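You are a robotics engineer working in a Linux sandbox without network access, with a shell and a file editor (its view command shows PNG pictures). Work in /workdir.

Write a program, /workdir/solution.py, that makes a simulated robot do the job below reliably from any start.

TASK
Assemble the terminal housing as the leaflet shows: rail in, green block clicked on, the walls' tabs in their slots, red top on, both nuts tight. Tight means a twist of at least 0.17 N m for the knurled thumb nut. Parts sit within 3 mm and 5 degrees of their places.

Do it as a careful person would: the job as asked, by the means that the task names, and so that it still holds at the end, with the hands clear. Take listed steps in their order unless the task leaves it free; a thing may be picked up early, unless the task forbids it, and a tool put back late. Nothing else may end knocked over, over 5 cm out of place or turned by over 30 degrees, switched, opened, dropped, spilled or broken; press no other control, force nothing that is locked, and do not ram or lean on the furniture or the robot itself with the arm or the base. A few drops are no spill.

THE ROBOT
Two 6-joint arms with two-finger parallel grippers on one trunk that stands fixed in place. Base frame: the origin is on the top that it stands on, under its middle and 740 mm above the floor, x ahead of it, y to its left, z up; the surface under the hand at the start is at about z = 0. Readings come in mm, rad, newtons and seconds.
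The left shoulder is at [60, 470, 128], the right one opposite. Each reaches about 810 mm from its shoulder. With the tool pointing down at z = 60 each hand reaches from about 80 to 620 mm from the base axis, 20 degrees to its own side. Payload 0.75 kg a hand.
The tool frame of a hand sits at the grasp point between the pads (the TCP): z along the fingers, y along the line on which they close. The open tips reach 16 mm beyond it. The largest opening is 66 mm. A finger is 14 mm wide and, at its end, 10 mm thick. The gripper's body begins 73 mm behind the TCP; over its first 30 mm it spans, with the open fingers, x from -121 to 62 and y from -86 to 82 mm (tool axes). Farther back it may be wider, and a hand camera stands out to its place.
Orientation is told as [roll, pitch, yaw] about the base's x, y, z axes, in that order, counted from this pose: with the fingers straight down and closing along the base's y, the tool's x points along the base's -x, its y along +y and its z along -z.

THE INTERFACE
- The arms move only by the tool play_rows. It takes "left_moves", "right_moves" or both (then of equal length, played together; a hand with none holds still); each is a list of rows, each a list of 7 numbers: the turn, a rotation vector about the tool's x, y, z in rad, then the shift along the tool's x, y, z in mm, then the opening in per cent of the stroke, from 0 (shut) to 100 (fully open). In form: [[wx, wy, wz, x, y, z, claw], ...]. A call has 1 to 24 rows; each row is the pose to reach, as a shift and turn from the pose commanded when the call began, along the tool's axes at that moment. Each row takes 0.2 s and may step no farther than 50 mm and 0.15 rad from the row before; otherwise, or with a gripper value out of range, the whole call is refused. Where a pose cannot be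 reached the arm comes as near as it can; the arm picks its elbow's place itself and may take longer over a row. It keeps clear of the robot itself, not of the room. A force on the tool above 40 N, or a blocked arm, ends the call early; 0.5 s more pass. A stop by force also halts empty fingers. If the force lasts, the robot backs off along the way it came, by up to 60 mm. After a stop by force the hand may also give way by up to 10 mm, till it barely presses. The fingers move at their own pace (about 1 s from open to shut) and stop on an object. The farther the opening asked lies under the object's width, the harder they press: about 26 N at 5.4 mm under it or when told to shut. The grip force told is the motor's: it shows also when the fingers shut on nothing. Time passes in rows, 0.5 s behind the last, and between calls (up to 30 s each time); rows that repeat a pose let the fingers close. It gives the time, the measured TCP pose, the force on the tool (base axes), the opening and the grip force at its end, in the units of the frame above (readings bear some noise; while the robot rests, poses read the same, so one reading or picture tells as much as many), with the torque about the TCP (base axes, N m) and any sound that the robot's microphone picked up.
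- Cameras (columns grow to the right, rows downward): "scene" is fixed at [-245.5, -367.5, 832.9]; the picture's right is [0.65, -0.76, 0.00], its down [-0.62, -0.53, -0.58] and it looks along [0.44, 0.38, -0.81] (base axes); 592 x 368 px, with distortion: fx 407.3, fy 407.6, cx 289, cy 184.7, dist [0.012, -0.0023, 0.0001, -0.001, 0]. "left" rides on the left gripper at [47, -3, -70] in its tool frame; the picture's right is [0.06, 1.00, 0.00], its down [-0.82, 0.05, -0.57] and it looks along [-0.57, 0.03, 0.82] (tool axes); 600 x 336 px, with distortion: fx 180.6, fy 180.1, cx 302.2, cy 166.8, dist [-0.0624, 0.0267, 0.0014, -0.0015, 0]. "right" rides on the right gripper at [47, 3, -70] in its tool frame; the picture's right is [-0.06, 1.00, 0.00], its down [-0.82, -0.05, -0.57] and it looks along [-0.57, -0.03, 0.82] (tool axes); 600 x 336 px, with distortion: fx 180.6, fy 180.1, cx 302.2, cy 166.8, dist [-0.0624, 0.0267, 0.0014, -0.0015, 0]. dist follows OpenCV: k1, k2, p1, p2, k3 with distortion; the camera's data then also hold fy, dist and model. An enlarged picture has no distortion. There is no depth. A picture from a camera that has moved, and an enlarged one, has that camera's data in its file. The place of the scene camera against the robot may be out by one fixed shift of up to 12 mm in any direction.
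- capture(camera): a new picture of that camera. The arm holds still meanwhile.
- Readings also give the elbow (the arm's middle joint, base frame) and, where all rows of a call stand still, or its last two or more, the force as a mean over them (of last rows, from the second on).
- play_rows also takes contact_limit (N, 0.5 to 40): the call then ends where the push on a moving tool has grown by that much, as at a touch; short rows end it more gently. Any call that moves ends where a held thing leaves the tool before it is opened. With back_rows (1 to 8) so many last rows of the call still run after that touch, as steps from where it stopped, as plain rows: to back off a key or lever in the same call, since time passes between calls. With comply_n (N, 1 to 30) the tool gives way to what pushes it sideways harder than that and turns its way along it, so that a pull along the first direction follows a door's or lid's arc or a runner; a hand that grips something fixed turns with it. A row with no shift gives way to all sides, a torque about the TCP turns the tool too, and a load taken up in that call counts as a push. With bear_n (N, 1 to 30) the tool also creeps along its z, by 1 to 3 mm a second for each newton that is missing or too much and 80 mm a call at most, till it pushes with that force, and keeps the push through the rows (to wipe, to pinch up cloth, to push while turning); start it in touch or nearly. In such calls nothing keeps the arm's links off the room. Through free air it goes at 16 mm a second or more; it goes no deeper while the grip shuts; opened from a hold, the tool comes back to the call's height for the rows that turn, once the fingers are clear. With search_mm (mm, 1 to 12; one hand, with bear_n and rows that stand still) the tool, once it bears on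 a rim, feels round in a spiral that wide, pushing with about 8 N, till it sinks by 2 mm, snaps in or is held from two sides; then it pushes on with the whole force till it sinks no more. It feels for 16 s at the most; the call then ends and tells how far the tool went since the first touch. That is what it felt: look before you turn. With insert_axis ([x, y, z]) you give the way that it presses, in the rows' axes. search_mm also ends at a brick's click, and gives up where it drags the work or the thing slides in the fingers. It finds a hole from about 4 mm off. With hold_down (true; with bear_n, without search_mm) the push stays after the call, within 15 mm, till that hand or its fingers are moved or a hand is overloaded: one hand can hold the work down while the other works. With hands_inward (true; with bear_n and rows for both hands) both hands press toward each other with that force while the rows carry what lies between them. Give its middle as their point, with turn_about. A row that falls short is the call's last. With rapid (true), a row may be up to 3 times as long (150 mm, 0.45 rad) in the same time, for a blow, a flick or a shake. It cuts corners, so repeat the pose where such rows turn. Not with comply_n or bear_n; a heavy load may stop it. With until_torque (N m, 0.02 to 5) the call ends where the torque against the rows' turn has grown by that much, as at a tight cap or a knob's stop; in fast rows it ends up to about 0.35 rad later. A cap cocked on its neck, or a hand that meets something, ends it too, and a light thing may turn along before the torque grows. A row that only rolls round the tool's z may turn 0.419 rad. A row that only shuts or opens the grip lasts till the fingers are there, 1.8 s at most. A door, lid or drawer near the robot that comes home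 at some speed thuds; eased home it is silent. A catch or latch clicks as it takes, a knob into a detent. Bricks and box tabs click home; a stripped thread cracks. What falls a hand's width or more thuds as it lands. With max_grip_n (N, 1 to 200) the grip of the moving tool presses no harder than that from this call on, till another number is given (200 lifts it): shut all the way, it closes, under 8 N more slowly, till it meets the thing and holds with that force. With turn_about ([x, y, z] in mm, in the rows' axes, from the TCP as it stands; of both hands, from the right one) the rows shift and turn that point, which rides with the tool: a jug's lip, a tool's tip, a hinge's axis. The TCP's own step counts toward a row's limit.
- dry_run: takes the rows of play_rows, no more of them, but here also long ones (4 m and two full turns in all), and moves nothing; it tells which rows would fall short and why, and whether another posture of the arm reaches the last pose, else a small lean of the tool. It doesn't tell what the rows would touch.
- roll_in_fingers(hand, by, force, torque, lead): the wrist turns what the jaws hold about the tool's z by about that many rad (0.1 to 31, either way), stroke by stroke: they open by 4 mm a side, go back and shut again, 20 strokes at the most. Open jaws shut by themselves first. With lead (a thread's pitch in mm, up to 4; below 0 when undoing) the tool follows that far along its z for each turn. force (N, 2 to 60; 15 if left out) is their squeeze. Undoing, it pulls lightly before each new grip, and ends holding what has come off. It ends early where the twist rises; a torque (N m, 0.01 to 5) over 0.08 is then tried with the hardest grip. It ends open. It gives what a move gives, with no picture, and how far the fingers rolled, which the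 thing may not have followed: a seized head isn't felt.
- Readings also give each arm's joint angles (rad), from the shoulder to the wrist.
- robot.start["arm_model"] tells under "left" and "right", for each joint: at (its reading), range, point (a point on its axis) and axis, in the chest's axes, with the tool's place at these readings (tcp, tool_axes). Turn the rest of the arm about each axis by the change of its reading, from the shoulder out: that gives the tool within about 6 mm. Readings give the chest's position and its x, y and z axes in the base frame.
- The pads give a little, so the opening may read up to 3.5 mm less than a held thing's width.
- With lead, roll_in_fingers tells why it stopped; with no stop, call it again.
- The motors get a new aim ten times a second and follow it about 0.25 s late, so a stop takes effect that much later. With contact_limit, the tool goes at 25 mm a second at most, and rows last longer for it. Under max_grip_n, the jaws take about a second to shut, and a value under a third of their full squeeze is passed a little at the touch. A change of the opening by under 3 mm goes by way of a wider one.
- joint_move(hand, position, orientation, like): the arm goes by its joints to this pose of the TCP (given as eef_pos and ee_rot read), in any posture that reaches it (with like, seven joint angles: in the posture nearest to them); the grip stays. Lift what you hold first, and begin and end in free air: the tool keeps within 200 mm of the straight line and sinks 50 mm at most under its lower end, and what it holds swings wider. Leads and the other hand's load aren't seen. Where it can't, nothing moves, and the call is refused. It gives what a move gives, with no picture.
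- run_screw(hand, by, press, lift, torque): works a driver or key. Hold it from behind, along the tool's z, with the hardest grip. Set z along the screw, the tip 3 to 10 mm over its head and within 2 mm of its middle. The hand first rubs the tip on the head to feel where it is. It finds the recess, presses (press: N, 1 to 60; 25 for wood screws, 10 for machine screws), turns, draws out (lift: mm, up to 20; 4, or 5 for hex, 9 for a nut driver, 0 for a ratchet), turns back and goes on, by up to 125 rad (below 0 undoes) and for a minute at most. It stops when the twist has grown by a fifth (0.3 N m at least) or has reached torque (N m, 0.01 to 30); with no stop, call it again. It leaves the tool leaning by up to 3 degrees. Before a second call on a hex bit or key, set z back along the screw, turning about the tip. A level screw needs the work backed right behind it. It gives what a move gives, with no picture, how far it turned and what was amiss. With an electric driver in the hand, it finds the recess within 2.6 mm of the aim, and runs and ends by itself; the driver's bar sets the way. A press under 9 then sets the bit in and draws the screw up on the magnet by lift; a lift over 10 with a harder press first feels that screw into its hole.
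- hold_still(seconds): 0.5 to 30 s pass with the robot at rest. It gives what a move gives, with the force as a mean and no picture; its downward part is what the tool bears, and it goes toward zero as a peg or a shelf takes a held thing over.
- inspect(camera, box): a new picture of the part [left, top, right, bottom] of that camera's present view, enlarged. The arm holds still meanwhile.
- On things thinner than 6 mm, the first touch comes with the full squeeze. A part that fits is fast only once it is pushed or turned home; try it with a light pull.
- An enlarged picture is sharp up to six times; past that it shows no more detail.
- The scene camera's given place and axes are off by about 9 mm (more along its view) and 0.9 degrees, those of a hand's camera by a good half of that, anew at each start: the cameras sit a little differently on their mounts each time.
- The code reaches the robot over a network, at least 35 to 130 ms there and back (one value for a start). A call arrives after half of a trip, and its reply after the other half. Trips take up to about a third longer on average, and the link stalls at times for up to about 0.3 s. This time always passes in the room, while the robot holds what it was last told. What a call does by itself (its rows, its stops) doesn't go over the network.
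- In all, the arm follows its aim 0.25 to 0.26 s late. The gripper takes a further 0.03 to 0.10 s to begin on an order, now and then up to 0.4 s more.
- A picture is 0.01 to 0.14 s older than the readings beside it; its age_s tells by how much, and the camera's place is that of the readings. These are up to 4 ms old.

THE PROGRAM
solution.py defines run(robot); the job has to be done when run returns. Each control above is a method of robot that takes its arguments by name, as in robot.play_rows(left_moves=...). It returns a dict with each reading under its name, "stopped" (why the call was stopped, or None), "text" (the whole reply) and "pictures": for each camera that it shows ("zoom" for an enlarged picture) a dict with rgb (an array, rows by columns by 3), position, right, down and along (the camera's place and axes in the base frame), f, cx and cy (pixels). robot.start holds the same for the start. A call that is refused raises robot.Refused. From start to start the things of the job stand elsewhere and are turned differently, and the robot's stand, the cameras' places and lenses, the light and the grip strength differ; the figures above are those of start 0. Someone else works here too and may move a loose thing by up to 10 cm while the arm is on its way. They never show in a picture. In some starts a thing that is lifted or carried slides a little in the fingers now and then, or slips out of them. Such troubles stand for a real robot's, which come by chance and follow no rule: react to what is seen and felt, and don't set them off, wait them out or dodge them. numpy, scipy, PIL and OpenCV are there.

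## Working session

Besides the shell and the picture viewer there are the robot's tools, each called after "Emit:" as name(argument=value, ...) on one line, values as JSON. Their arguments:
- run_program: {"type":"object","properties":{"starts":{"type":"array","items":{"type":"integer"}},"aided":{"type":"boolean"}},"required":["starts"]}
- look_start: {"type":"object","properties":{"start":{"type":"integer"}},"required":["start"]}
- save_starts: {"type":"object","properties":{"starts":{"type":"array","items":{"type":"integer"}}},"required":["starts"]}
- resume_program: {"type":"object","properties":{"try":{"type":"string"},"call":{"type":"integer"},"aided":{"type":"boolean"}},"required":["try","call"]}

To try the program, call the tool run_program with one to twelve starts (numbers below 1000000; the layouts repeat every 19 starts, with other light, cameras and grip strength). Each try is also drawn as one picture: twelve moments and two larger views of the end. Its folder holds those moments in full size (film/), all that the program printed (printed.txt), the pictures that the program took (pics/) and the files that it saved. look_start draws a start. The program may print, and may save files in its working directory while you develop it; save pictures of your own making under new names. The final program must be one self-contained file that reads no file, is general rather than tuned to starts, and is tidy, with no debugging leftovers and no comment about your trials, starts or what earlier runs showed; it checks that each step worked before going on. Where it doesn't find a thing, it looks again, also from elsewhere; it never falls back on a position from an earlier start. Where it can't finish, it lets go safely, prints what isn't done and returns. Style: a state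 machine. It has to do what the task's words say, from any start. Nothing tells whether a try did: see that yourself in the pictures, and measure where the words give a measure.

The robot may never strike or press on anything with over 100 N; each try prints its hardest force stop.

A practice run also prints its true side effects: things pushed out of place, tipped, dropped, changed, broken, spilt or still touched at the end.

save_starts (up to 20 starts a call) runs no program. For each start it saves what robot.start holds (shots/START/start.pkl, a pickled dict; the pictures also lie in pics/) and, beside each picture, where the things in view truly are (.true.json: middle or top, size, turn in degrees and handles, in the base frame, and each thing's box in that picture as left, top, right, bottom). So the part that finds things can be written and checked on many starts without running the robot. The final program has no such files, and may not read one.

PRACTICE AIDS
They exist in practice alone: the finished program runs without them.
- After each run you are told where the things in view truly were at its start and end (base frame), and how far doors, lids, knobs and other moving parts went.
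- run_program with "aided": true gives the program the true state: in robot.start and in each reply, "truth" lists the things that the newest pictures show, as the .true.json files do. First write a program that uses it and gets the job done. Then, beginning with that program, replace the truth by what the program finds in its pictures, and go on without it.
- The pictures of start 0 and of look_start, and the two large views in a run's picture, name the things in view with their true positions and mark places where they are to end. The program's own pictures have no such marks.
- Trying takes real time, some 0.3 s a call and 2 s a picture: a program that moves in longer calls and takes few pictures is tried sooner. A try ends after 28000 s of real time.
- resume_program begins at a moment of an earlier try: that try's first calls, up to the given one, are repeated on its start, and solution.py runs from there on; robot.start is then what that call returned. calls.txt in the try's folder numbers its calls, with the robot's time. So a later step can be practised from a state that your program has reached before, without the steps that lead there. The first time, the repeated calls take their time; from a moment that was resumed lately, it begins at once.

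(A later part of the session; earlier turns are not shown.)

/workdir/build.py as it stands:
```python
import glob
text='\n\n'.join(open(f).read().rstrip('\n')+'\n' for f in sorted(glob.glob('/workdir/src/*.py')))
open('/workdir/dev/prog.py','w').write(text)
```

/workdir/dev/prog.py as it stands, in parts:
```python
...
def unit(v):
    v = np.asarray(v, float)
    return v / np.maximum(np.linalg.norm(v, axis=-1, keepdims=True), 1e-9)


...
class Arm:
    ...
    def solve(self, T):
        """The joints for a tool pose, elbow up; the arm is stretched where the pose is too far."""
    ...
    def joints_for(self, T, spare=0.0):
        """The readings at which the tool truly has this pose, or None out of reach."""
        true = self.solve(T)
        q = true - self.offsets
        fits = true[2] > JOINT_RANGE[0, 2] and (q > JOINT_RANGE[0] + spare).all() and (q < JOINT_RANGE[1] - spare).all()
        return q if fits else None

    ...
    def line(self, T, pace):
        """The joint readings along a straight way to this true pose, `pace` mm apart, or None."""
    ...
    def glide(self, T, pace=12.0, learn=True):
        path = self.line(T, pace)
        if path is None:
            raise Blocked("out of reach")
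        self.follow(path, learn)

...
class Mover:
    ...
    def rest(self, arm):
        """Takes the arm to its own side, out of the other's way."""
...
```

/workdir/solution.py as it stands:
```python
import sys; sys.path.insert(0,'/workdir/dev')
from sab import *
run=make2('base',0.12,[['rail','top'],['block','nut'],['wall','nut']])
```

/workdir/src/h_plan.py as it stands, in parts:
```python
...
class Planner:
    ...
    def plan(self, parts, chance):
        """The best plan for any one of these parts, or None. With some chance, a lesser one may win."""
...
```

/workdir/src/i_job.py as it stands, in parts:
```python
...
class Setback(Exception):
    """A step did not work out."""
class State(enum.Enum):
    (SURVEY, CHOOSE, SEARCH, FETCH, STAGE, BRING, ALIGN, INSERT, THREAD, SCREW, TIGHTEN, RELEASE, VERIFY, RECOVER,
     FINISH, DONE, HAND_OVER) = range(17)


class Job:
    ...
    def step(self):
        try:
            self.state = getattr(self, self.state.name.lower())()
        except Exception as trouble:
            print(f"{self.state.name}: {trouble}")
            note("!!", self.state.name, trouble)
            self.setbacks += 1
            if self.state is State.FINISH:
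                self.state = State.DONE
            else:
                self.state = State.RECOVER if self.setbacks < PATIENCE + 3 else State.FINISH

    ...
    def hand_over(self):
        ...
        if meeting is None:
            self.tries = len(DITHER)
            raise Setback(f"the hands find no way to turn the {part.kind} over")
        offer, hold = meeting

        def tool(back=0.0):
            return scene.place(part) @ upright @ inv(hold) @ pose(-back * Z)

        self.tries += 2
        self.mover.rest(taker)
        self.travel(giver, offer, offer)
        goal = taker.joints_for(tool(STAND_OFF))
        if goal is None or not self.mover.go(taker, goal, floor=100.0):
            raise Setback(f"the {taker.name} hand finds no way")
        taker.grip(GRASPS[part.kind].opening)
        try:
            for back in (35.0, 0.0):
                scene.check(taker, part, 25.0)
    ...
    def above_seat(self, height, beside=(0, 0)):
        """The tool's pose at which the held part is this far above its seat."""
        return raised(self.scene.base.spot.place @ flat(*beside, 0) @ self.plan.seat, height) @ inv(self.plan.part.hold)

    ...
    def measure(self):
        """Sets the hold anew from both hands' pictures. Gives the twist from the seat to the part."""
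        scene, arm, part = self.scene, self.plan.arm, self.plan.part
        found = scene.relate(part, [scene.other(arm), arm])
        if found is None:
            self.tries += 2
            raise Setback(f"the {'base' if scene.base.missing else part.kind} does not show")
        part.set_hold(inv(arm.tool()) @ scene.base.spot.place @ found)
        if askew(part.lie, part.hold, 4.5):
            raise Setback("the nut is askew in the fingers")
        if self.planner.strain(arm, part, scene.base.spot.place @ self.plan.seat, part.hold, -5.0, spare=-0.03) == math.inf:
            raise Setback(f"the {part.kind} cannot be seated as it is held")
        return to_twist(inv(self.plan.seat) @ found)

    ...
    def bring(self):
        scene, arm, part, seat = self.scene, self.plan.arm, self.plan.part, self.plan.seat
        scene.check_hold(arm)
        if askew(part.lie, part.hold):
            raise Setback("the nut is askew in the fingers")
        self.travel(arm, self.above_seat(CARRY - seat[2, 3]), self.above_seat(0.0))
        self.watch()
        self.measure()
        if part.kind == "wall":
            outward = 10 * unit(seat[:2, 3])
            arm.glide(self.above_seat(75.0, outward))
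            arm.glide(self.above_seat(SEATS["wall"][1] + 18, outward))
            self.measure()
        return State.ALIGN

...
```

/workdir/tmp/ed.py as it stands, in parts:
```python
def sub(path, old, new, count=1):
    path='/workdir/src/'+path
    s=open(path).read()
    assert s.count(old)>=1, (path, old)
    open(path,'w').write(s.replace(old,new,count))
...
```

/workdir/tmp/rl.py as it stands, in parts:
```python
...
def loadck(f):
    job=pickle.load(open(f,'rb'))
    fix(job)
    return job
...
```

```bash
cd /workdir && cat src/f_motion.py && cat src/c_parts.py && cat release.py && cat head.txt
```

```text
# --------------------------------------------------------------------------- getting about
# The arms are rows of spheres (x, y, z, radius); the things are convex solids.

HAND_SPHERES = np.array([[0, -60, -108, 32], [0, 60, -108, 32], [0, 0, -118, 45], [40, 0, -92, 27],
                         [-55, 0, -108, 35], [-98, 0, -102, 30], [0, 0, -160, 45], [0, 0, -200, 45]], float)
FINGER_SPHERES = np.array([[3, 5, 11, 5], [6, 7, 1, 7], [9, 10, -12, 9], [12, 14, -29, 12], [16, 18, -52, 17]], float)
MAST_SPHERES = np.array([[0, 0, 15, 55], [-125, 0, 670, 110]] + [[-150 * s, 0, 50 + 500 * s, 32]
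                                                                 for s in np.linspace(0, 1, 14)])
SIGHT = 7 * DEG       # the clear part of a hand camera's view lies this far from the tool's z


def sphere_gap(spheres, others):
    """For each set of spheres, its least distance to the others."""
    apart = np.linalg.norm(spheres[:, :, None, :3] - others[:, :3], axis=-1)
    return (apart - spheres[:, :, None, 3] - others[:, 3]).min(axis=(1, 2))


def hand_spheres(width):
    """A hand at this opening, in its tool's frame."""
    fingers = [(FINGER_SPHERES + (0, width / 2, 0, 0)) * (i, j, 1, 1) for i in (-1, 1) for j in (-1, 1)]
    return np.concatenate(fingers + [HAND_SPHERES])


class Mover:
    """Finds ways that keep an arm and its load off the things, the mast and the other arm."""

    def __init__(self, scene):
        self.scene = scene
        self.random = np.random.default_rng(1)

    @staticmethod
    def spheres(arm, qs, width, load=None):
        """The spheres of an arm's fingers, load, hand and links at each of these readings."""
        carried = [] if load is None else [np.c_[load.reshape(-1, 3), np.full(load.size // 3, 2.0)]]
        local = np.concatenate(carried + [hand_spheres(width)])
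        frames = arm.frames(np.atleast_2d(qs) + arm.offsets)
        places = [np.einsum("nij,kj->nki", frames[:, 5, :3, :3], local[:, :3]) + frames[:, None, 5, :3, 3]]
        for first, second in ((3, 2), (2, 1)):
            share = np.array([0.2, 0.4, 0.6, 0.8, 1.0])[:, None]
            places.append(frames[:, None, first, :3, 3] * (1 - share) + frames[:, None, second, :3, 3] * share)
        radii = np.r_[local[:, 3], np.full(5, 42.0), np.full(5, 55.0)]
        return np.concatenate([np.concatenate(places, axis=1), np.tile(radii[:, None], (len(frames), 1, 1))], axis=2)

    @staticmethod
    def load(arm):
        """Points on what the hand holds, in the tool's frame."""
        if arm.held is None:
            return None
        corners = apply(arm.held.hold, arm.held.shape.corners)
        return np.linspace(corners[:4], corners[4:], 5)

    def room(self, arm, qs, width, load=None, ignore=(), other_q=None):
        """At each of these readings, the least gap to anything; `other_q` False leaves out the other arm."""
        spheres, scene = self.spheres(arm, qs, width, load), self.scene
        gaps = [sphere_gap(spheres, MAST_SPHERES) - 10,
                sphere_gap(spheres[:, :-8], np.array([[*arm.shoulder, 70], [*arm.shoulder[:2], 0, 130]]))]
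        solids = [moved_planes(scene.place(part), part.shape.solids) for part in scene.parts
                  if not (part.lost or part.arm or part in ignore)]
        if solids:
            gaps.append((distance_to(spheres[..., :3], np.concatenate(solids)) - spheres[..., 3]).min(axis=1))
        if other_q is not False:
            other = scene.other(arm)
            theirs = self.spheres(other, other.q if other_q is None else other_q, other.width, self.load(other))[0]
            gaps.append(sphere_gap(spheres, theirs) - 10)
        return np.min(gaps, axis=0)

    def _rows(self, arm, corners, pace):
        """Readings along the lines between these corners, about `pace` mm apart."""
        rows = []
        for a, b in zip(corners, corners[1:]):
            tools = arm.frames(np.linspace(a, b, 5))[:, 5]
            length = np.linalg.norm(np.diff(tools[:, :3, 3], axis=0), axis=1).sum()
            rows += list(np.linspace(a, b, 2 + int(max(length / pace, np.abs(b - a).max() * 330 / pace)))[1:])
        return np.array(rows)

    def _free(self, arm, corners, margin, floor):
        rows = np.r_[[corners[0]], self._rows(arm, corners, 25.0)]
        load = self.load(arm)
        room = self.room(arm, rows, arm.width, load)
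        spheres = self.spheres(arm, rows, arm.width, load)
        height = (spheres[..., 2] - spheres[..., 3])[:, :-5].min(axis=1)
        steps = np.arange(len(rows))
        ok = True
        for values, wanted in ((room, margin), (height, floor)):
            allowed = np.minimum(wanted, np.minimum(values[0] + 3 * steps, values[-1] + 3 * steps[::-1]) - 2)
            ok = ok and (values >= allowed).all()
        return ok

    def _via(self, arm, q):
        """Some pose near this one, higher up and nearer to the shoulder."""
        T = arm.tool(q)
        inward = unit((arm.shoulder - T[:3, 3]) * (1, 1, 0))
        shift = self.random.uniform((0, -0.2, -0.5), (1, 1, 0.5)) @ [Z, inward, np.cross(Z, inward)]
        return arm.joints_for(pose(shift * self.random.choice([60, 120, 220])) @ T)

    def route(self, arm, goal, margin=18.0, floor=40.0):
        start = arm.q
        if self._free(arm, [start, goal], margin, floor):
            return [start, goal]
        ways = []
        for shares in [(0.5,), (0.0,), (1.0,), (0.0, 1.0), (0.2, 0.8), (0.0, 0.5, 1.0)] * 25:
            vias = [self._via(arm, start + s * (goal - start)) for s in shares]
            if all(via is not None for via in vias):
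                ways.append([start, *vias, goal])
        ways.sort(key=lambda way: np.linalg.norm(np.diff(way, axis=0)[:, :3], axis=1).sum())
        return next((way for way in ways if self._free(arm, way, margin, floor)), None)

    def go(self, arm, goal, **clearances):
        """Takes the arm to these readings; tells whether there was a way."""
        arm.engage()
        way = self.route(arm, goal, **clearances)
        if way is not None:
            rows = self._rows(arm, way, 28.0 if arm.held else 38.0)
            padded = np.r_[[arm.q] * 2, rows, [goal] * 2]
            arm.follow((padded[:-2] + 2 * padded[1:-1] + padded[2:])[1:] / 4)
        return way is not None

    def rest(self, arm):
        """Takes the arm to its own side, out of the other's way."""
        height = 320.0 if self.scene.leaflet.lost else 250.0
        for x, side in ((290, 0.85), (250, 1.0), (200, 0.7), (250, 1.3)):
            q = arm.joints_for(pose((x, side * arm.shoulder[1], height), TOOL_DOWN))
            if q is not None and self.room(arm, q, arm.width)[0] > 35 and self.go(arm, q, floor=height - 140):
                return True
        return False

    def bring(self, arm, goal, then=(), **clearances):
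        """As go, but first sends the other arm off if it is in the way here or at the readings that follow."""
        other = self.scene.other(arm)
        theirs = self.spheres(other, other.q, other.width, self.load(other))[0]
        if sphere_gap(self.spheres(arm, [goal, *then], arm.width, self.load(arm)), theirs).min() > 35:
            if self.go(arm, goal, **clearances):
                return True
        self.rest(other)
        return self.go(arm, goal, **clearances)

    @staticmethod
    def aimed(arm, target, distance, bearing, elevation, roll=0.0):
        """The readings at which the hand's camera looks at a point along this bearing, or None."""
        sight = rot(Z * bearing) @ rot(Y * (elevation - math.pi / 2)) @ TOOL_DOWN @ rot(Z * roll)
        turn = sight @ rot(Y * SIGHT)
        return arm.joints_for(pose(target - distance * sight[:, 2] - turn @ arm.mount[:3, 3], turn), 0.05)
# --------------------------------------------------------------------------- the parts
# A part's frame lies under its middle, with x along its length and z up.

DECK = 16.0           # height of the base's upper face
STUD_X, STUD_TOP = 55.0, 80.0


def base_shape():
    shape = Shape(slack=0.6)
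    shape.block((-87, -57, 0), (87, 57, DECK), YELLOW, 0.5, radius=1.0, foot=False)
    for i in (-1, 1):
        for j in (-1, 1):
            shape.rectangle((40 * i, 44 * j, DECK), 17.3 * X, 2.8 * Y, DARK)
            shape.rectangle((74 * i, 15 * j, DECK), 2.8 * X, 17.3 * Y, DARK)
        shape.edge((-84, 56.8 * i, 0.8), (84, 56.8 * i, 0.8), unit(i * Y - 0.2 * Z), Z, -1, YELLOW, 0.25)
        shape.edge((86.8 * i, -54, 0.8), (86.8 * i, 54, 0.8), unit(i * X - 0.2 * Z), Z, -1, YELLOW, 0.25)
        shape.post(STUD_X * i, 0, DECK + 20, STUD_TOP - 2, 3.0, ANY, 0.8)
        shape.solid((STUD_X * i - 2.2, -2.2, DECK), (STUD_X * i + 2.2, 2.2, STUD_TOP))
    return shape.done()


def rail_shape():
    shape = Shape()
    for j in (-1, 1):
        shape.patch([(68 * j, 12.1 * j, 15), (68 * j, 17.5 * j, 15), (-68 * j, 17.5 * j, 15), (-68 * j, 12.1 * j, 15)],
                    Z, GREY, closed=False)
        shape.ridge((-68, 12.1 * j, 15), (68, 12.1 * j, 15), Z, -j * Y, ANY, 0.3)
        shape.patch([(68 * j, -11 * j, 1.5), (68 * j, 11 * j, 1.5)], Z, GREY, closed=False)
        shape.disc((STUD_X * j, 0, 1.5), 3.8, NOT_GREY, 2.0)
        shape.disc((STUD_X * j, 0, 0), 3.8, ANY, 2.0, up=-1)
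        shape.patch([(-68 * j, 17.5 * j, 14.5), (68 * j, 17.5 * j, 14.5)], -Z, GREY, closed=False)
        shape.patch([(68 * j, 13 * j, 0), (68 * j, -13 * j, 0)], -Z, GREY, closed=False)
        shape.ridge((-68, 13.5 * j, 0), (68, 13.5 * j, 0), -Z, j * Y, ANY, 0.3, radius=0.4)
        shape.solid((-68, 12.1 * j, 13.5), (68, 17.5 * j, 15))
        shape.solid((-68, 12.1 * j, 0), (68, 13.5 * j, 15))
        for i in (-1, 1):
            shape.rectangle((23.2 * i, 15 * j, 19), 2.4 * X, 4 * Y, ANY, 0.5)
    shape.solid((-68, -12, 0), (68, 12, 1.5))
    return shape.done()


def block_shape():
    shape = Shape()
    shape.block((-20, -21.9, 4.5), (20, 21.9, 30.5), GREEN, radius=0.5, foot=False)
    shape.rectangle((0, 0, 30.5), 39.3 * X, 6 * Y, GREY)
    for j in (-1, 1):
        for i in range(-2, 3):
            shape.disc((8 * i, 12 * j, 30.7), 2.1, LIGHT, 0.5, count=8)
            shape.rectangle((8 * i, 21.9 * j, 16), 6.8 * Z, 4.6 * j * X, DARK, 0.5)
        shape.ridge((-19.5, 21.9 * j, 0), (19.5, 21.9 * j, 0), j * Y, -Z, GREEN)
        shape.ridge((20 * j, -18, 4.5), (20 * j, 18, 4.5), j * X, -Z, GREEN)
        shape.solid((-20, 18.7 * j, 0.3), (20, 21.7 * j, 4.5))
    return shape.done()


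def wall_shape():
    """The long plate lies at y = -21; the two bent ends point towards +y."""
    shape = Shape()
    shape.patch([(x, y, 63) for x, y in ((-75, -22.1), (75, -22.1), (75, 22.1), (72.8, 22.1), (72.8, -19.9),
                                         (-72.8, -19.9), (-72.8, 22.1), (-75, 22.1))], Z, GREY)
    shape.patch([(x, -22, z) for x, z in ((-8.7, 25.7), (-2, 25.7), (9.1, 35.6), (-2, 45.5), (-8.7, 45.5),
                                          (2.4, 35.6))], -Y, DARK)
    shape.solid((-75, -22, 8), (75, -20, 63))
    for low, high in ((-73, -49), (-31, 31), (49, 73)):
        shape.patch([(high, -22.1, 8), (low, -22.1, 8)], -Z, GREY, closed=False)
        shape.patch([(low, -19.9, 8), (high, -19.9, 8)], -Z, GREY, closed=False)
    for y, face in ((-22, -Y), (-20, Y)):
        shape.ridge((-73, y, 63), (73, y, 63), face, Z, ANY, 0.4)
        for low, high in ((-73, -49), (-31, 31), (49, 73)):
            shape.ridge((low, y, 8), (high, y, 8), face, -Z, ANY, 0.4)
        for x in (-40, 40):
            shape.ridge((x - 5, y, 0), (x + 5, y, 0), face, -Z, ANY, 0.4)
            for i in (-1, 1):
                shape.ridge((x + 8 * i, y, 3.5), (x + 8 * i, y, 7.5), face, i * X, ANY, 0.6)
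        for k in range(5):
            for j in (-1, 1):
                shape.ridge((28 + 8 * k + 1.5 * j, y, 24), (28 + 8 * k + 1.5 * j, y, 48), face, -j * X, ANY, 0.2)
    for i in (-1, 1):
        shape.solid((75 * i, -22, 8), (73 * i, 22, 63))
        shape.solid((32 * i, -22, 0), (48 * i, -20, 8))
        shape.solid((75 * i, 0, 0), (73 * i, 16, 8))
        shape.ridge((75 * i, -22, 9), (75 * i, -22, 62), i * X, -Y, ANY, 0.4)
        for x, face in ((75 * i, i * X), (73 * i, -i * X)):
            shape.ridge((x, -20, 63), (x, 21, 63), face, Z, ANY, 0.4)
            shape.ridge((x, 22, 9), (x, 22, 62), face, Y, ANY, 0.4)
            shape.ridge((x, -20, 8), (x, -1, 8), face, -Z, ANY, 0.4)
            shape.ridge((x, 3, 0), (x, 13, 0), face, -Z, ANY, 0.4)
    return shape.done()


def top_shape():
    shape = Shape()
    shape.block((-78.45, -48.45, 0), (78.45, 48.45, 10), RED, 0.7, radius=1.0)
    shape.rectangle((0, 0, 30), 35.8 * X, 15.5 * Y, GREY)
    shape.solid((-18, -7.7, 10), (18, 7.7, 30))
    for i in (-1, 1):
        shape.disc((STUD_X * i, 0, 10), 3.65, ANY, 1.5)
        shape.patch([(17.9 * i, 7.7 * i, 11.5), (17.9 * i, 15.9 * i, 11.5), (-17.9 * i, 15.9 * i, 11.5),
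                     (-17.9 * i, 7.7 * i, 11.5)], Z, GREY, closed=False)
    return shape.done()


def nut_shape(tilt=0):
    """Where it is tilted, its -x side is up."""
    shape = Shape(slack=0.6)
    for z, radius, channel, count, up in ((15, 11.6, GREY, 48, 1), (15, 3.2, ANY, 24, 1), (5, 11.6, GREY, 48, -1),
                                          (0, 7.3, ANY, 32, -1), (0, 3.2, ANY, 24, -1)):
        if channel == ANY or not tilt or (tilt < 90 and up > 0):
            shape.disc((0, 0, z), radius, channel, count=count, up=up)
    if tilt:
        arc = [rot(Z * angle * DEG) @ X for angle in range(112, 249, 8)]
        for (z, radius, inward), (a, b) in itertools.product(((15, 11.7, -Z), (5, 11.7, Z), (0, 7.3, Z)),
                                                             itertools.pairwise(arc)):
            shape.edge(radius * a + z * Z, radius * b + z * Z, unit(a + b), inward, -1, ANY, 2.0)
        shape.post(0, 0, 5.5, 14.5, 11.7, ANY)
    shape.solid((-8, -8, 5), (8, 8, 15))
    shape.solid((-5, -5, 0), (5, 5, 5))
    return shape.done()


def leaflet_shape():
    """A board that leans back on a stand; it faces -y."""
    shape = Shape(step=8.0)
    face = unit((0, -265, 148))
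    shape.patch([(-210, -91, 0), (210, -91, 0), (210, 57, 265), (-210, 57, 265)], face, GREY)
    back = unit((0, 265, 42))
    shape.solids.append(np.array([[*face, 91 * face[1]], [*back, -102 * back[1]], [1, 0, 0, -210], [-1, 0, 0, -210],
                                  [0, 0, 1, -267], [0, 0, -1, 0]]))
    return shape.done()


SHAPES = {"leaflet": leaflet_shape(), "base": base_shape(), "rail": rail_shape(), "block": block_shape(),
          "wall": wall_shape(), "top": top_shape(), "nut": nut_shape()}


# How a part may lie after a fall, by its turn from upright in degrees. Upright, its lie is named as its kind.
TUMBLES = {"rail over": 180 * X, "block over": 180 * X, "block on side": 90 * X, "block on end": 90 * Y,
           "wall over": 180 * Y, "wall on back": 90 * X, "wall on ends": -90 * X, "nut over": 180 * X,
           "nut on rim": 90 * Y, "nut aslant": 50 * Y}
ROUND, EDGE_ON = ("nut", "nut over"), ("wall", "wall over")      # as seen from above


def upright_frame(lie):
    """The upright part's frame, seen from one under the middle of the lying part."""
    turn = rot(TUMBLES[lie] * DEG)
    points = SHAPES[lie.split()[0]].point @ turn.T
    low, high = points.min(axis=0), points.max(axis=0)
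    return pose(-np.r_[(low + high)[:2] / 2, low[2]], turn)


def fallen_shape(lie):
    """Metal looks grey only where it faces up; elsewhere it mirrors the table."""
    kind = lie.split()[0]
    shape = (nut_shape(TUMBLES[lie][1]) if kind == "nut" else SHAPES[kind]).moved(FALLEN[lie])
    shape.rows[(shape.channel == GREY) & (shape.first[:, 2] < 0.7), 13] = ANY
    return shape.done()


FALLEN = {lie: upright_frame(lie) for lie in TUMBLES}
SHAPES.update({lie: fallen_shape(lie) for lie in TUMBLES})
import glob,re,sys
text='\n\n'.join(open(f).read().rstrip('\n')+'\n' for f in sorted(glob.glob('/workdir/src/*.py')))
text=re.sub(r'def (note|keep)\(.*\):\n    pass\n\n\n','',text)
text=''.join(l for l in text.splitlines(True) if not re.match(r'\s*(note|keep)\(',l))
text=open('/workdir/head.txt').read()+text
compile(text,'solution.py','exec')
open(sys.argv[1] if len(sys.argv)>1 else '/workdir/solution.py','w').write(text)
for i,l in enumerate(text.splitlines(),1):
    if len(l)>120: print('long',i,l[:60])
"""Assembles the terminal housing: rail, green block, both walls, red top and both thumb nuts.

The hand cameras find the parts by their outlines, and calibrate the arms on the base. One hand then
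carries a part while the other watches it into its seat. `Job` is the state machine; a step that does not
work out leads to RECOVER, from where the part is looked for and tried again.
"""
```

```bash
cd /workdir && grep -n "!!" runs/033_start15/notes.txt | head -30; grep -n "BRING" runs/033_start15/notes.txt | head; ls runs/033_start15/*.pkl | tail -50 | tr '\n' ' '; cat tmp/rl.py; cat dev/stub.py; cat tmp/res.sh
```

```text
59:106 !! FETCH the block is not where it was
77:134 !! BRING the held thing left the tool
163:241 !! FETCH stopped in row 10 (left hand): the held thing left the tool; the commanded pose is now the measured one
193:290 !! BRING out of reach
198:296 !! BRING out of reach
205:303 !! BRING out of reach
211:310 !! BRING out of reach
216:317 !! BRING out of reach
221:324 !! BRING out of reach
226:331 !! BRING out of reach
231:337 !! BRING out of reach
238:344 !! BRING out of reach
243:351 !! BRING out of reach
248:357 !! BRING out of reach
253:363 !! BRING out of reach
260:369 !! BRING out of reach
34:74 == BRING
75:130 == BRING
77:134 !! BRING the held thing left the tool
94:162 == BRING
124:196 == BRING
191:284 == BRING
193:290 !! BRING out of reach
196:292 == BRING
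198:296 !! BRING out of reach
201:299 == BRING
runs/033_start15/ck_244_SEARCH.pkl runs/033_start15/ck_255_CHOOSE.pkl runs/033_start15/ck_255_FETCH.pkl runs/033_start15/ck_267_CHOOSE.pkl runs/033_start15/ck_267_HAND_OVER.pkl runs/033_start15/ck_284_BRING.pkl runs/033_start15/ck_284_CHOOSE.pkl runs/033_start15/ck_290_RECOVER.pkl runs/033_start15/ck_292_BRING.pkl runs/033_start15/ck_292_CHOOSE.pkl runs/033_start15/ck_296_RECOVER.pkl runs/033_start15/ck_299_BRING.pkl runs/033_start15/ck_299_CHOOSE.pkl runs/033_start15/ck_303_RECOVER.pkl runs/033_start15/ck_306_BRING.pkl runs/033_start15/ck_306_CHOOSE.pkl runs/033_start15/ck_310_RECOVER.pkl runs/033_start15/ck_313_BRING.pkl runs/033_start15/ck_313_CHOOSE.pkl runs/033_start15/ck_317_RECOVER.pkl runs/033_start15/ck_320_BRING.pkl runs/033_start15/ck_320_CHOOSE.pkl runs/033_start15/ck_324_RECOVER.pkl runs/033_start15/ck_327_BRING.pkl runs/033_start15/ck_327_CHOOSE.pkl runs/033_start15/ck_331_RECOVER.pkl runs/033_start15/ck_333_BRING.pkl runs/033_start15/ck_333_CHOOSE.pkl runs/033_start15/ck_337_RECOVER.pkl runs/033_start15/ck_340_BRING.pkl runs/033_start15/ck_340_CHOOSE.pkl runs/033_start15/ck_344_RECOVER.pkl runs/033_start15/ck_347_BRING.pkl runs/033_start15/ck_347_CHOOSE.pkl runs/033_start15/ck_351_RECOVER.pkl runs/033_start15/ck_353_BRING.pkl runs/033_start15/ck_353_CHOOSE.pkl runs/033_start15/ck_357_RECOVER.pkl runs/033_start15/ck_359_BRING.pkl runs/033_start15/ck_359_CHOOSE.pkl runs/033_start15/ck_363_RECOVER.pkl runs/033_start15/ck_365_BRING.pkl runs/033_start15/ck_365_CHOOSE.pkl runs/033_start15/ck_369_RECOVER.pkl runs/033_start15/ck_371_CHOOSE.pkl runs/033_start15/ck_371_FINISH.pkl runs/033_start15/ck_383_DONE.pkl runs/033_start15/ident_118.pkl runs/033_start15/ident_147.pkl runs/033_start15/ident_255.pkl import sys; sys.path.insert(0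,'/workdir/dev')
from harness import *
import glob
prog.note=lambda *a:None
def loadck(f):
    job=pickle.load(open(f,'rb'))
    fix(job)
    return job
def shot(job,run,n):
    d=json.load(open(f'{run}/pics/{n:03d}_zoom.json')); d['rgb']=cv2.imread(f'{run}/pics/{n:03d}_zoom.png')[:,:,::-1]
    arm=min(job.scene.arms,key=lambda a:np.linalg.norm(apply(a.read_pose(),a.given_mount[:3,3])-d['position']))
    return Shot(d,arm)
def pics(run): return sorted(int(os.path.basename(f)[:3]) for f in glob.glob(run+'/pics/*_zoom.json'))
def matching(job,run,arm):
    p=apply(arm.read_pose(),arm.given_mount[:3,3])
    return [n for n in pics(run) if np.linalg.norm(p-json.load(open(f'{run}/pics/{n:03d}_zoom.json'))['position'])<.6]
def shots_at(job,run,call):
    """the pictures of the inspect calls just before this call, by arm"""
    calls=[l.split() for l in open(run+'/calls.txt')]
    ins=[int(c[0]) for c in calls if c[3]=='inspect']; P=pics(run)
    return [shot(job,run,P[ins.index(c)]) for c in (call-1,call) if c in ins]
def overlay(look,s,parts,k=1.5):
    im=cv2.resize(np.clip(s.rgb,0,255).astype(np.uint8)[:,:,::-1],None,fx=k,fy=k,interpolation=cv2.INTER_CUBIC)
    for p in parts:
        E=look.fit.edges(s,look.bodies[p])
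        if not len(E.pixel): continue
        o,c=E.match(s,3)
        for u,n,oo,cc,tt in zip(E.pixel,E.normal,o,c,E.tolerance):
            col=(0,255,0) if abs(oo)<tt and cc>.3 else (255,0,255) if cc>.3 else (255,255,0)
            cv2.circle(im,tuple(int(x) for x in np.round(((u+.5)*k-.5)*16)),18,col,-1,cv2.LINE_AA,4)
    return im
import sys; sys.path.insert(0,'/workdir/dev')
from harness import *
def run(robot):
    drive(start(robot))
#!/bin/bash
echo "import sys; sys.path.insert(0,'/workdir/dev')
from harness import *
def run(robot):
    drive(start(robot,'/workdir/runs/$1'))" > /workdir/solution.py
```

```bash
cd /workdir && cat src/e_scene.py
```

```text
# --------------------------------------------------------------------------- what is where

OFFSET_DOUBT = np.array([1.2, 0.5, 0.5, 2.5, 2.5, 2.5]) * DEG
MOUNT_DOUBT = np.array([3.0, 3.0, 7.0, 0.4 * DEG, 0.4 * DEG, 0.4 * DEG])
READING_DOUBT = spread(0.35, 0.0015)
FINEST = 3.0          # pixels a mm; finer pictures show more detail than the shapes have
ALONG_PADS = np.array([1, 0, 1, 0, 1, 0])     # the parts of a twist by which a held thing can slide
LEVEL = [0, 1, 5]     # the parts of a twist that keep a thing level on the table


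class Spot:
    """Where a thing stands on the table for as long as nothing moves it."""

    def __init__(self, place, shift, turn):
        self.place = self.guess = flat(*place[:2, 3], yaw_of(place))
        self.guess_doubt = np.array([shift, shift, turn])
        self.covariance = np.diag(self.guess_doubt ** 2)

    def doubt(self):
        doubt = spread((0.3, 0.3, 0.2), 0.002)
        doubt[np.ix_(LEVEL, LEVEL)] += 2 * self.covariance
        return doubt


class Shot(Picture):
    """A hand camera's picture, with the state of the arm that took it."""

    def __init__(self, data, arm):
        super().__init__(data, None, None)
        self.arm, self.q, self.width = arm, arm.q, arm.width
        self.raw, self.gains = self.rgb, None

    def prepare(self, covariance):
        """Brings colours, pose and doubt up to the arm's present calibration."""
        if self.gains is not self.arm.gains:
            self.gains, self.rgb, self._blurred = self.arm.gains, self.raw * np.float32(self.arm.gains), {}
        J = self.arm.camera_slopes(self.q)
        self.camera, self.doubt = self.arm.tool(self.q) @ self.arm.mount, 2 * (J @ covariance @ J.T + READING_DOUBT)

    def fingers(self):
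        return moved_planes(inv(self.arm.mount), finger_solids(self.width))

    def past_fingers(self):
        """1 in the pixels that look past the hand's own fingers, else 0."""
        pixels = np.dstack(np.meshgrid(*(np.arange(2, n, 5) for n in self.size)))
        rays = np.c_[(pixels.reshape(-1, 2) - self.centre) / self.f, np.ones(pixels.size // 2)]
        covered = hidden(300 * rays, np.zeros(3), self.fingers()).reshape(pixels.shape[:2]).astype(np.uint8)
        return 1 - cv2.resize(cv2.dilate(covered, np.ones((3, 3))), tuple(self.size), interpolation=cv2.INTER_NEAREST)


class Sighting:
    """A camera's pose against a spot, as a picture tells it."""

    def __init__(self, shot, spot, camera, information, gradient):
        self.arm, self.q, self.spot, self.camera = shot.arm, shot.q, spot, camera
        soften = np.linalg.inv(2 * np.eye(6) + information @ READING_DOUBT)
        values, vectors = np.linalg.eigh(soften @ information)
        root = np.sqrt(np.maximum(values, 1e-6))
        self.scale, self.target = root[:, None] * vectors.T, vectors.T @ soften @ gradient / root


class Part:
    """A part stands at a spot, is held by an arm, has a seat on the base, lies astray in any other
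    pose, or is lost. While it is `missing`, its place is only a hint."""

    def __init__(self, kind):
        self.kind = self.lie = kind
        self.spot = self.arm = self.hold = self.seat = self.astray = None
        self.missing, self.done = True, False

    def put(self, spot=None, arm=None, hold=None, seat=None, astray=None):
        if self.arm:
            self.arm.held = None
        self.spot, self.arm, self.hold, self.seat, self.astray = spot, arm, hold, seat, astray
        if arm:
            arm.held = self

    def set_hold(self, hold):
        """Pictures tell little of a nut's tilt, so a small one is taken for none."""
        if self.lie == "nut" and np.linalg.norm(hold[:2, 2]) < 5 * DEG:
            turn = rot(Z * yaw_of(hold[:3, :3] @ TOOL_DOWN)) @ TOOL_DOWN
            hold = pose(apply(hold, 15 * Z) - 15 * turn[:, 2], turn)
        self.hold = hold

    def loosen(self, shift, turn):
        """Allows for the part having moved by about this much since it was seen."""
        if self.spot:
            self.spot = Spot(self.spot.place, shift, 0.001 if self.lie in ROUND else turn)

    @property
    def shape(self):
        return SHAPES[self.lie]

    @property
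    def size(self):
        """How far the part reaches from its middle, however it lies."""
        return np.linalg.norm(np.ptp(self.shape.corners, axis=0)) / 2

    @property
    def lies(self):
        return [lie for lie in SHAPES if lie.startswith(self.kind)]

    @property
    def fallen(self):
        return self.lie != self.kind

    @property
    def loose(self):
        return self.spot is not None or self.astray is not None

    @property
    def lost(self):
        return not self.loose and self.arm is None and self.seat is None


def finger_solids(width):
    """The fingers and the gripper's rail, a little enlarged, in the tool's frame."""
    solids = [box_planes(np.array([-30, -88, -125]), np.array([30, 88, -80]))]
    for side in (-1, 1):
        planes = np.array([[0, -side, 0, width / 2 - 1.5], [0, side, 0.36, -width / 2 - 17.5], [1, 0, 0.37, -14.5],
                           [-1, 0, 0.37, -14.5], [0, 0, 1, -TIP - 1.5], [0, 0, -1, -75]], float)
        solids.append(planes / np.linalg.norm(planes[:, :3], axis=1)[:, None])
    return np.array(solids)


class Look:
    """Pictures of one moment, with all known parts in a fit to them. The base counts as one
    body with what is fitted to it, but for the part `apart`."""

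    def __init__(self, scene, *shots, apart=None, slack=1.0):
        self.bodies, by_arm = {}, {shot.arm: shot for shot in shots}
        screens = [(shot, shot.fingers()) for shot in shots]
        screens += [(None, moved_planes(arm.tool(), finger_solids(arm.width))) for arm in scene.arms if arm not in by_arm]
        for shot in shots:
            shot.prepare(scene.covariance[shot.arm])
        for part in scene.parts:
            if part.spot:
                shape = scene.assembly(apart) if part is scene.base else part.shape
                self.bodies[part] = Body(shape, part.spot.place, part.spot.doubt())
            elif part.arm:
                carry = adjoint(inv(part.hold))
                doubt = carry @ spread((2.5 * slack, 1.5, 2.5 * slack), (0.02, 0.03 * slack, 0.02)) @ carry.T
                self.bodies[part] = Body(part.shape, scene.place(part), doubt, by_arm.get(part.arm))
            elif part.loose:
                self.bodies[part] = Body(part.shape, part.astray, spread(3.0 * slack, 0.04 * slack))
            elif part is apart:
                doubt = spread((0.6, 0.6, 3.0), 0.01) if part.kind == "nut" else spread(2.0 * slack, 0.025 * slack)
                self.bodies[part] = Body(part.shape, scene.place(part), doubt, self.bodies[scene.base])
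        self.fit = Fit(shots, self.bodies.values(), screens)

    def find(self, part, shot, least=0.65):
        """Fits a part to a picture and gives the share of its edges that show; takes a poor fit back."""
        before = self.fit.state()
        self.fit.add(shot, self.bodies[part])
        share, count = self.fit.support(shot, self.bodies[part])
        if share < least or count < 15:
            self.fit.restore(before)
            return 0.0
        return share

    def in_view(self, part, shot):
        """How many of the part's edge points the picture should show."""
        return len(self.fit.edges(shot, self.bodies[part]).pixel)

    def place(self, part):
        return self.bodies[part].place

    def between(self, first, second):
        return inv(self.place(first)) @ self.place(second)

    def from_tool(self, part, shot):
        """The part's pose in the frame of the tool whose camera took the picture."""
        return shot.arm.mount @ inv(shot.camera) @ self.place(part)

    def sighting(self, part, shot):
        body = self.bodies[part]
        return Sighting(shot, part.spot, inv(body.place) @ shot.camera, *self.fit.evidence(shot, body))


class Scene:
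    """The parts' places and the arms' calibration, both drawn from all sightings so far."""

    def __init__(self, arms):
        self.arms, self.sightings = arms, []
        self.parts = [Part(kind) for kind in ("base", "leaflet", "rail", "block", "wall", "wall", "top", "nut", "nut")]
        self.base, self.leaflet = self.parts[:2]
        self.covariance = {arm: np.diag(np.r_[OFFSET_DOUBT, MOUNT_DOUBT] ** 2) for arm in arms}

    def other(self, arm):
        return self.arms[1 - self.arms.index(arm)]

    def place(self, part):
        if part.arm:
            return part.arm.tool() @ part.hold
        if part.seat is not None:
            return self.base.spot.place @ part.seat
        return part.spot.place if part.spot else part.astray

    def assembly(self, but=None):
        shape = self.base.shape
        for part in self.parts:
            if part.seat is not None and part is not but:
                shape = shape.joined(part.shape.moved(part.seat))
        return shape.touched(but.shape.moved(inv(self.base.spot.place) @ self.place(but))) if but else shape

    def pin(self):
        """From now on all places count from the base as it stands, since only those against it matter."""
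        spot = self.base.spot
        spot.guess, spot.guess_doubt = spot.place, np.array([0.2, 0.2, 0.001])
        self.learn()

    def learn(self, sighting=None):
        """Adds a sighting and solves anew for joint offsets, camera mounts and spots."""
        if sighting:
            self.sightings.append(sighting)
        spots = list({id(s.spot): s.spot for s in self.sightings}.values())
        slot = {id(arm): slice(12 * i, 12 * i + 12) for i, arm in enumerate(self.arms)}
        slot.update({id(spot): slice(24 + 3 * i, 27 + 3 * i) for i, spot in enumerate(spots)})
        weights = np.concatenate([OFFSET_DOUBT, MOUNT_DOUBT] * 2 + [spot.guess_doubt for spot in spots]) ** -2.0
        for turn in range(3):
            away = [np.r_[arm.offsets, to_twist(inv(arm.given_mount) @ arm.mount)] for arm in self.arms]
            away += [to_twist(inv(spot.guess) @ spot.place)[LEVEL] for spot in spots]
            H, g = np.diag(weights), -weights * np.concatenate(away)
            for s in self.sightings:
                camera = inv(s.spot.place) @ s.arm.tool(s.q) @ s.arm.mount
                J = np.zeros((6, len(g)))
                J[:, slot[id(s.arm)]] = s.scale @ s.arm.camera_slopes(s.q)
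                J[:, slot[id(s.spot)]] = -s.scale @ adjoint(inv(camera))[:, LEVEL]
                miss = s.target - s.scale @ to_twist(inv(s.camera) @ camera)
                trust = 1.0 if turn == 0 and s is sighting else 1 / (1 + miss @ miss / 25)
                H, g = H + trust * J.T @ J, g + trust * J.T @ miss
            covariance = np.linalg.inv(H)
            step = covariance @ g
            for arm in self.arms:
                own = slot[id(arm)]
                arm.offsets, arm.mount = arm.offsets + step[own][:6], arm.mount @ from_twist(step[own][6:])
                self.covariance[arm] = covariance[own, own]
            for spot in spots:
                own = slot[id(spot)]
                spot.place, spot.covariance = spot.place @ flat(*step[own]), covariance[own, own]

    def shoot(self, arm, points=None, margin=15.0):
        """A picture from that hand, enlarged round these points; without them, its clear upper half."""
        camera, lens = arm.tool() @ arm.mount, arm.lens
        box = np.array([0.25, 0.0, 0.75, 0.5]) * np.tile(lens["size"], 2)
        if points is not None:
            seen = apply(inv(camera), points)
            rays = np.clip(seen[:, :2] / np.maximum(seen[:, 2:], 20), -1.5, 1.5)
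            r2 = (rays ** 2).sum(1)[:, None]
            pixels = rays * (1 + lens["dist"][0] * r2 + lens["dist"][1] * r2 ** 2) * lens["f"] + (lens["cx"], lens["cy"])
            low, high = np.clip([pixels.min(0), pixels.max(0)], 0, lens["size"])
            scale = lens["f"] / max(seen[:, 2].mean(), 60)
            share = max(((high - low + 2 * margin * scale) / lens["size"]).max(), scale / FINEST)
            half = np.clip(share, 1 / 6, 0.8) * lens["size"] / 2
            middle = np.clip((low + high) / 2, half, lens["size"] - half)
            box = np.r_[middle - half, middle + half]
        return Shot(arm.link.picture(arm.name, box), arm)

    def corners(self, part):
        return apply(self.place(part), part.shape.corners)

    def check(self, arm, part, margin=15.0):
        """Whether a part that is loose or in the other hand is seen in its place; learns from it if so."""
        shot = self.shoot(arm, self.corners(part), margin)
        look = Look(self, shot)
        share = look.find(part, shot, 0.85 if part.arm else 0.65)
        note("check", part.kind, arm.name, share, to_twist(inv(self.place(part)) @ arm.tool() @ look.from_tool(part, shot)) * [1, 1, 1, 57, 57, 57])
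        keep(look, share < 0.8)
        if share and part.spot:
            self.learn(look.sighting(part, shot))
        elif share and part.arm:
            part.hold = inv(part.arm.tool()) @ arm.tool() @ look.from_tool(part, shot)
        elif share:
            part.astray = arm.tool() @ look.from_tool(part, shot)
        return share > 0

    def check_hold(self, arm):
        """Sets the hold anew from the hand's own picture. A wall that it sees edge-on tells nothing."""
        part = arm.held
        if part.lie in EDGE_ON:
            return
        shot = self.shoot(arm, self.corners(part), 25.0)
        best_merit, best = 0.0, part.hold
        for slack in (1, 3, 6):
            look = Look(self, shot, slack=slack)
            merit = look.find(part, shot) - 0.02 * slack
            if merit > best_merit:
                best_merit, best = merit, look.from_tool(part, shot)
            if best_merit > 0.83:
                break
        note("hold", part.kind, best_merit, to_twist(best @ inv(part.hold)) * [1, 1, 1, 57, 57, 57])
        keep(look, best_merit < 0.83)
        part.set_hold(from_twist(to_twist(best @ inv(part.hold)) * ALONG_PADS) @ part.hold)

    def relate(self, part, arms):
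        """The pose on the base of a held or seated part, from these hands' pictures; None if it doesn't
        show. The base is marked as missing where it doesn't show."""
        base, points = self.base, np.r_[self.corners(part), self.corners(self.base)[::2]]
        shots, spot = [self.shoot(arm, points, 10.0) for arm in arms], self.base.spot
        best_merit, best = -1.0, None
        for slack in (1, 3, 6):
            look = Look(self, *shots, apart=part, slack=slack)
            shares = np.array([[look.find(base, shot, 0.52), look.find(part, shot, 0.6)] for shot in shots])
            for row, shot in zip(shares, shots):
                if shares[:, 1].any() and not row[0]:
                    row[0] = look.find(base, shot, 0.52)
            note("relate", part.kind, slack, shares[:, 0] * 100, shares[:, 1] * 100, to_twist(inv(inv(spot.place) @ self.place(part)) @ look.between(base, part)) * [1, 1, 1, 57, 57, 57], "base", to_twist(inv(spot.place) @ look.place(base))[LEVEL] * [1, 1, 57])
            merit = shares.sum() + 2 * shares.max(axis=0).sum() - 0.05 * slack
            if merit > best_merit:
                best_merit, best = merit, (look, look.fit.state(), shares, base.spot)
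            if shares[:, 0].max() > 0.65 and (shares[:, 1].min() if slack == 1 else shares[0, 1]) > 0.8:
                break
            base.loosen(5.0, 0.05)
        look, state, shares, base.spot = best
        look.fit.restore(state)
        keep(look, True)
        base.missing = not shares[:, 0].any()
        for shot, share in zip(shots, shares[:, 0]):
            if share:
                self.learn(look.sighting(base, shot))
        return look.between(base, part) if shares.any(axis=0).all() else None
```

```bash
cd /workdir && sed -n 186,215p runs/033_start15/notes.txt | cut -c1-220; cat > tmp/t1.py <<'E'
from rl import *
job=loadck('/workdir/runs/033_start15/ck_290_RECOVER.pkl')
arm,part,seat=job.plan.arm,job.plan.part,job.plan.seat
print(arm.name,arm.q,part.hold.round(2))
for h,o in ((98-8,0),(75,1),(26,1),(12,0),(0,0)):
    T=job.above_seat(h,10*o*unit(seat[:2,3]))
    print(h,(arm.solve(T)-arm.offsets).round(2), arm.joints_for(T,-0.04) is not None)
E
cd tmp && python3 t1.py
```

```text
277    settle 0.90 [-1.1 -3.1 2.3 6.0 -5.3 -5.2]
278    settle 0.56 [2.5 -2.7 2.1 -5.1 -4.8 2.3]
278    settled 0.56 2
279 take 1.20 23.10
284 == CHOOSE
284 == BRING
290 relate wall 1 [94.2 95.9] [96.5 90.1] [-3.1 0.5 0.7 0.0 0.2 -0.2] base [0.0 -0.2 -0.0]
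290 !! BRING out of reach
290 == RECOVER
292 == CHOOSE
292 == BRING
296 relate wall 1 [96.3 95.0] [99.1 93.9] [0.0 -0.4 0.1 -0.0 -0.0 0.0] base [-0.0 0.1 -0.0]
296 !! BRING out of reach
296 == RECOVER
299 == CHOOSE
299 == BRING
303 relate wall 1 [95.1 93.9] [75.7 93.4] [0.3 0.1 -0.0 0.1 -0.2 -0.2] base [0.0 -0.0 -0.0]
303 relate wall 3 [95.1 93.8] [75.9 93.4] [0.3 0.2 -0.1 0.1 -0.2 -0.2] base [0.0 -0.1 -0.1]
303 relate wall 6 [95.1 93.8] [81.3 93.4] [0.3 0.2 -0.1 0.1 -0.2 -0.2] base [0.0 -0.1 -0.1]
303 !! BRING out of reach
303 == RECOVER
306 == CHOOSE
306 == BRING
310 relate wall 1 [95.1 94.6] [79.1 96.4] [-0.6 0.1 -0.2 -0.3 0.1 0.4] base [0.1 -0.0 -0.1]
310 relate wall 3 [95.1 94.7] [80.1 96.4] [-0.5 0.1 -0.2 -0.3 0.1 0.5] base [0.2 -0.1 -0.1]
310 !! BRING out of reach
310 == RECOVER
313 == CHOOSE
313 == BRING
317 relate wall 1 [95.6 95.4] [98.8 96.5] [0.3 -0.0 0.3 0.2 0.1 -0.2] base [-0.1 0.0 -0.0]
right [ 1.2  0.8  0.5  0.   1.9 -1.2] [[-1.  -0.  -0.   3.1]
 [-0.   1.   0.  21.3]
 [ 0.   0.  -1.  59.3]
 [ 0.   0.   0.   1. ]]
90 [ 1.2  0.8  0.5  0.   1.9 -1.2] True
75 [ 1.2  0.9  0.4  0.   1.9 -1.2] False
26 [ 1.2  0.8  0.7  0.   1.6 -1.2] True
12 [ 1.2  0.8  0.8  0.   1.6 -1.2] True
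0 [ 1.2  0.8  0.9  0.   1.5 -1.2] True
```

```bash
cd /workdir && cat tmp/ed.py && cat > tmp/e1.py <<'E'
from ed import *
sub('i_job','''            self.setbacks += 1
            if self.state is State.FINISH:''','''            self.setbacks, self.tries = self.setbacks + 1, self.tries + 2
            if self.state is State.FINISH:''')
sub('i_job','''        self.tries += 2
        self.mover.rest(taker)''','''        self.mover.rest(taker)''')
sub('i_job','''            self.tries += 2
            raise Setback(f"the {'base' ''','''            raise Setback(f"the {'base' ''')
sub('i_job','''            arm.glide(self.above_seat(75.0, outward))
''','''            height = next((height for height in (75.0, 65.0) if arm.line(self.above_seat(height, outward), 12.0)), 55.0)
            arm.glide(self.above_seat(height, outward))
''')
sub('i_job','''    (SURVEY, CHOOSE, SEARCH, FETCH, STAGE, BRING, ALIGN, INSERT, THREAD, SCREW, TIGHTEN, RELEASE, VERIFY, RECOVER,
     FINISH, DONE, HAND_OVER) = range(17)''','''    (SURVEY, CHOOSE, SEARCH, FETCH, STAGE, HAND_OVER, BRING, ALIGN, INSERT, THREAD, SCREW, TIGHTEN, RELEASE, VERIFY,
     RECOVER, FINISH, DONE) = range(17)''')
E
cd tmp && python3 e1.py; cd .. && python3 build.py && python3 release.py tmp/rel.py
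```

```text
def sub(path, old, new, count=1):
    path='/workdir/src/'+path
    s=open(path).read()
    assert s.count(old)>=1, (path, old)
    open(path,'w').write(s.replace(old,new,count))
def between(path, a, b, new):
    path='/workdir/src/'+path
    s=open(path).read()
    i=s.index(a); j=s.index(b,i) if b else len(s)
    open(path,'w').write(s[:i]+new+s[j:])
long 1017         screens += [(None, moved_planes(arm.tool(), finger_s
long 1134             pixels = rays * (1 + lens["dist"][0] * r2 + lens
long 1479             if distance_to(point[None] + 10 * Z, moved_plane
long 1916         solids += [moved_planes(place, plan.part.shape.solid
long 1999         due = next(filter(None, ([part for part in parts if 
long 2173         if self.planner.strain(arm, part, scene.base.spot.plTraceback (most recent call last):
  File "/workdir/tmp/e1.py", line 2, in <module>
    sub('i_job','''            self.setbacks += 1
    ~~~^^^^^^^^^^^^^^^^^^^^^^^^^^^^^^^^^^^^^^^^^^
                if self.state is State.FINISH:''','''            self.setbacks, self.tries = self.setbacks + 1, self.tries + 2
                ^^^^^^^^^^^^^^^^^^^^^^^^^^^^^^^^^^^^^^^^^^^^^^^^^^^^^^^^^^^^^^^^^^^^^^^^^^^^^^^^^^^^^^^^^^^^^^^^^^^^^^^^^^^^^^
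                if self.state is State.FINISH:''')
                ^^^^^^^^^^^^^^^^^^^^^^^^^^^^^^^^^^
  File "/workdir/tmp/ed.py", line 3, in sub
    s=open(path).read()
      ~~~~^^^^^^
FileNotFoundError: [Errno 2] No such file or directory: '/workdir/src/i_job'
```

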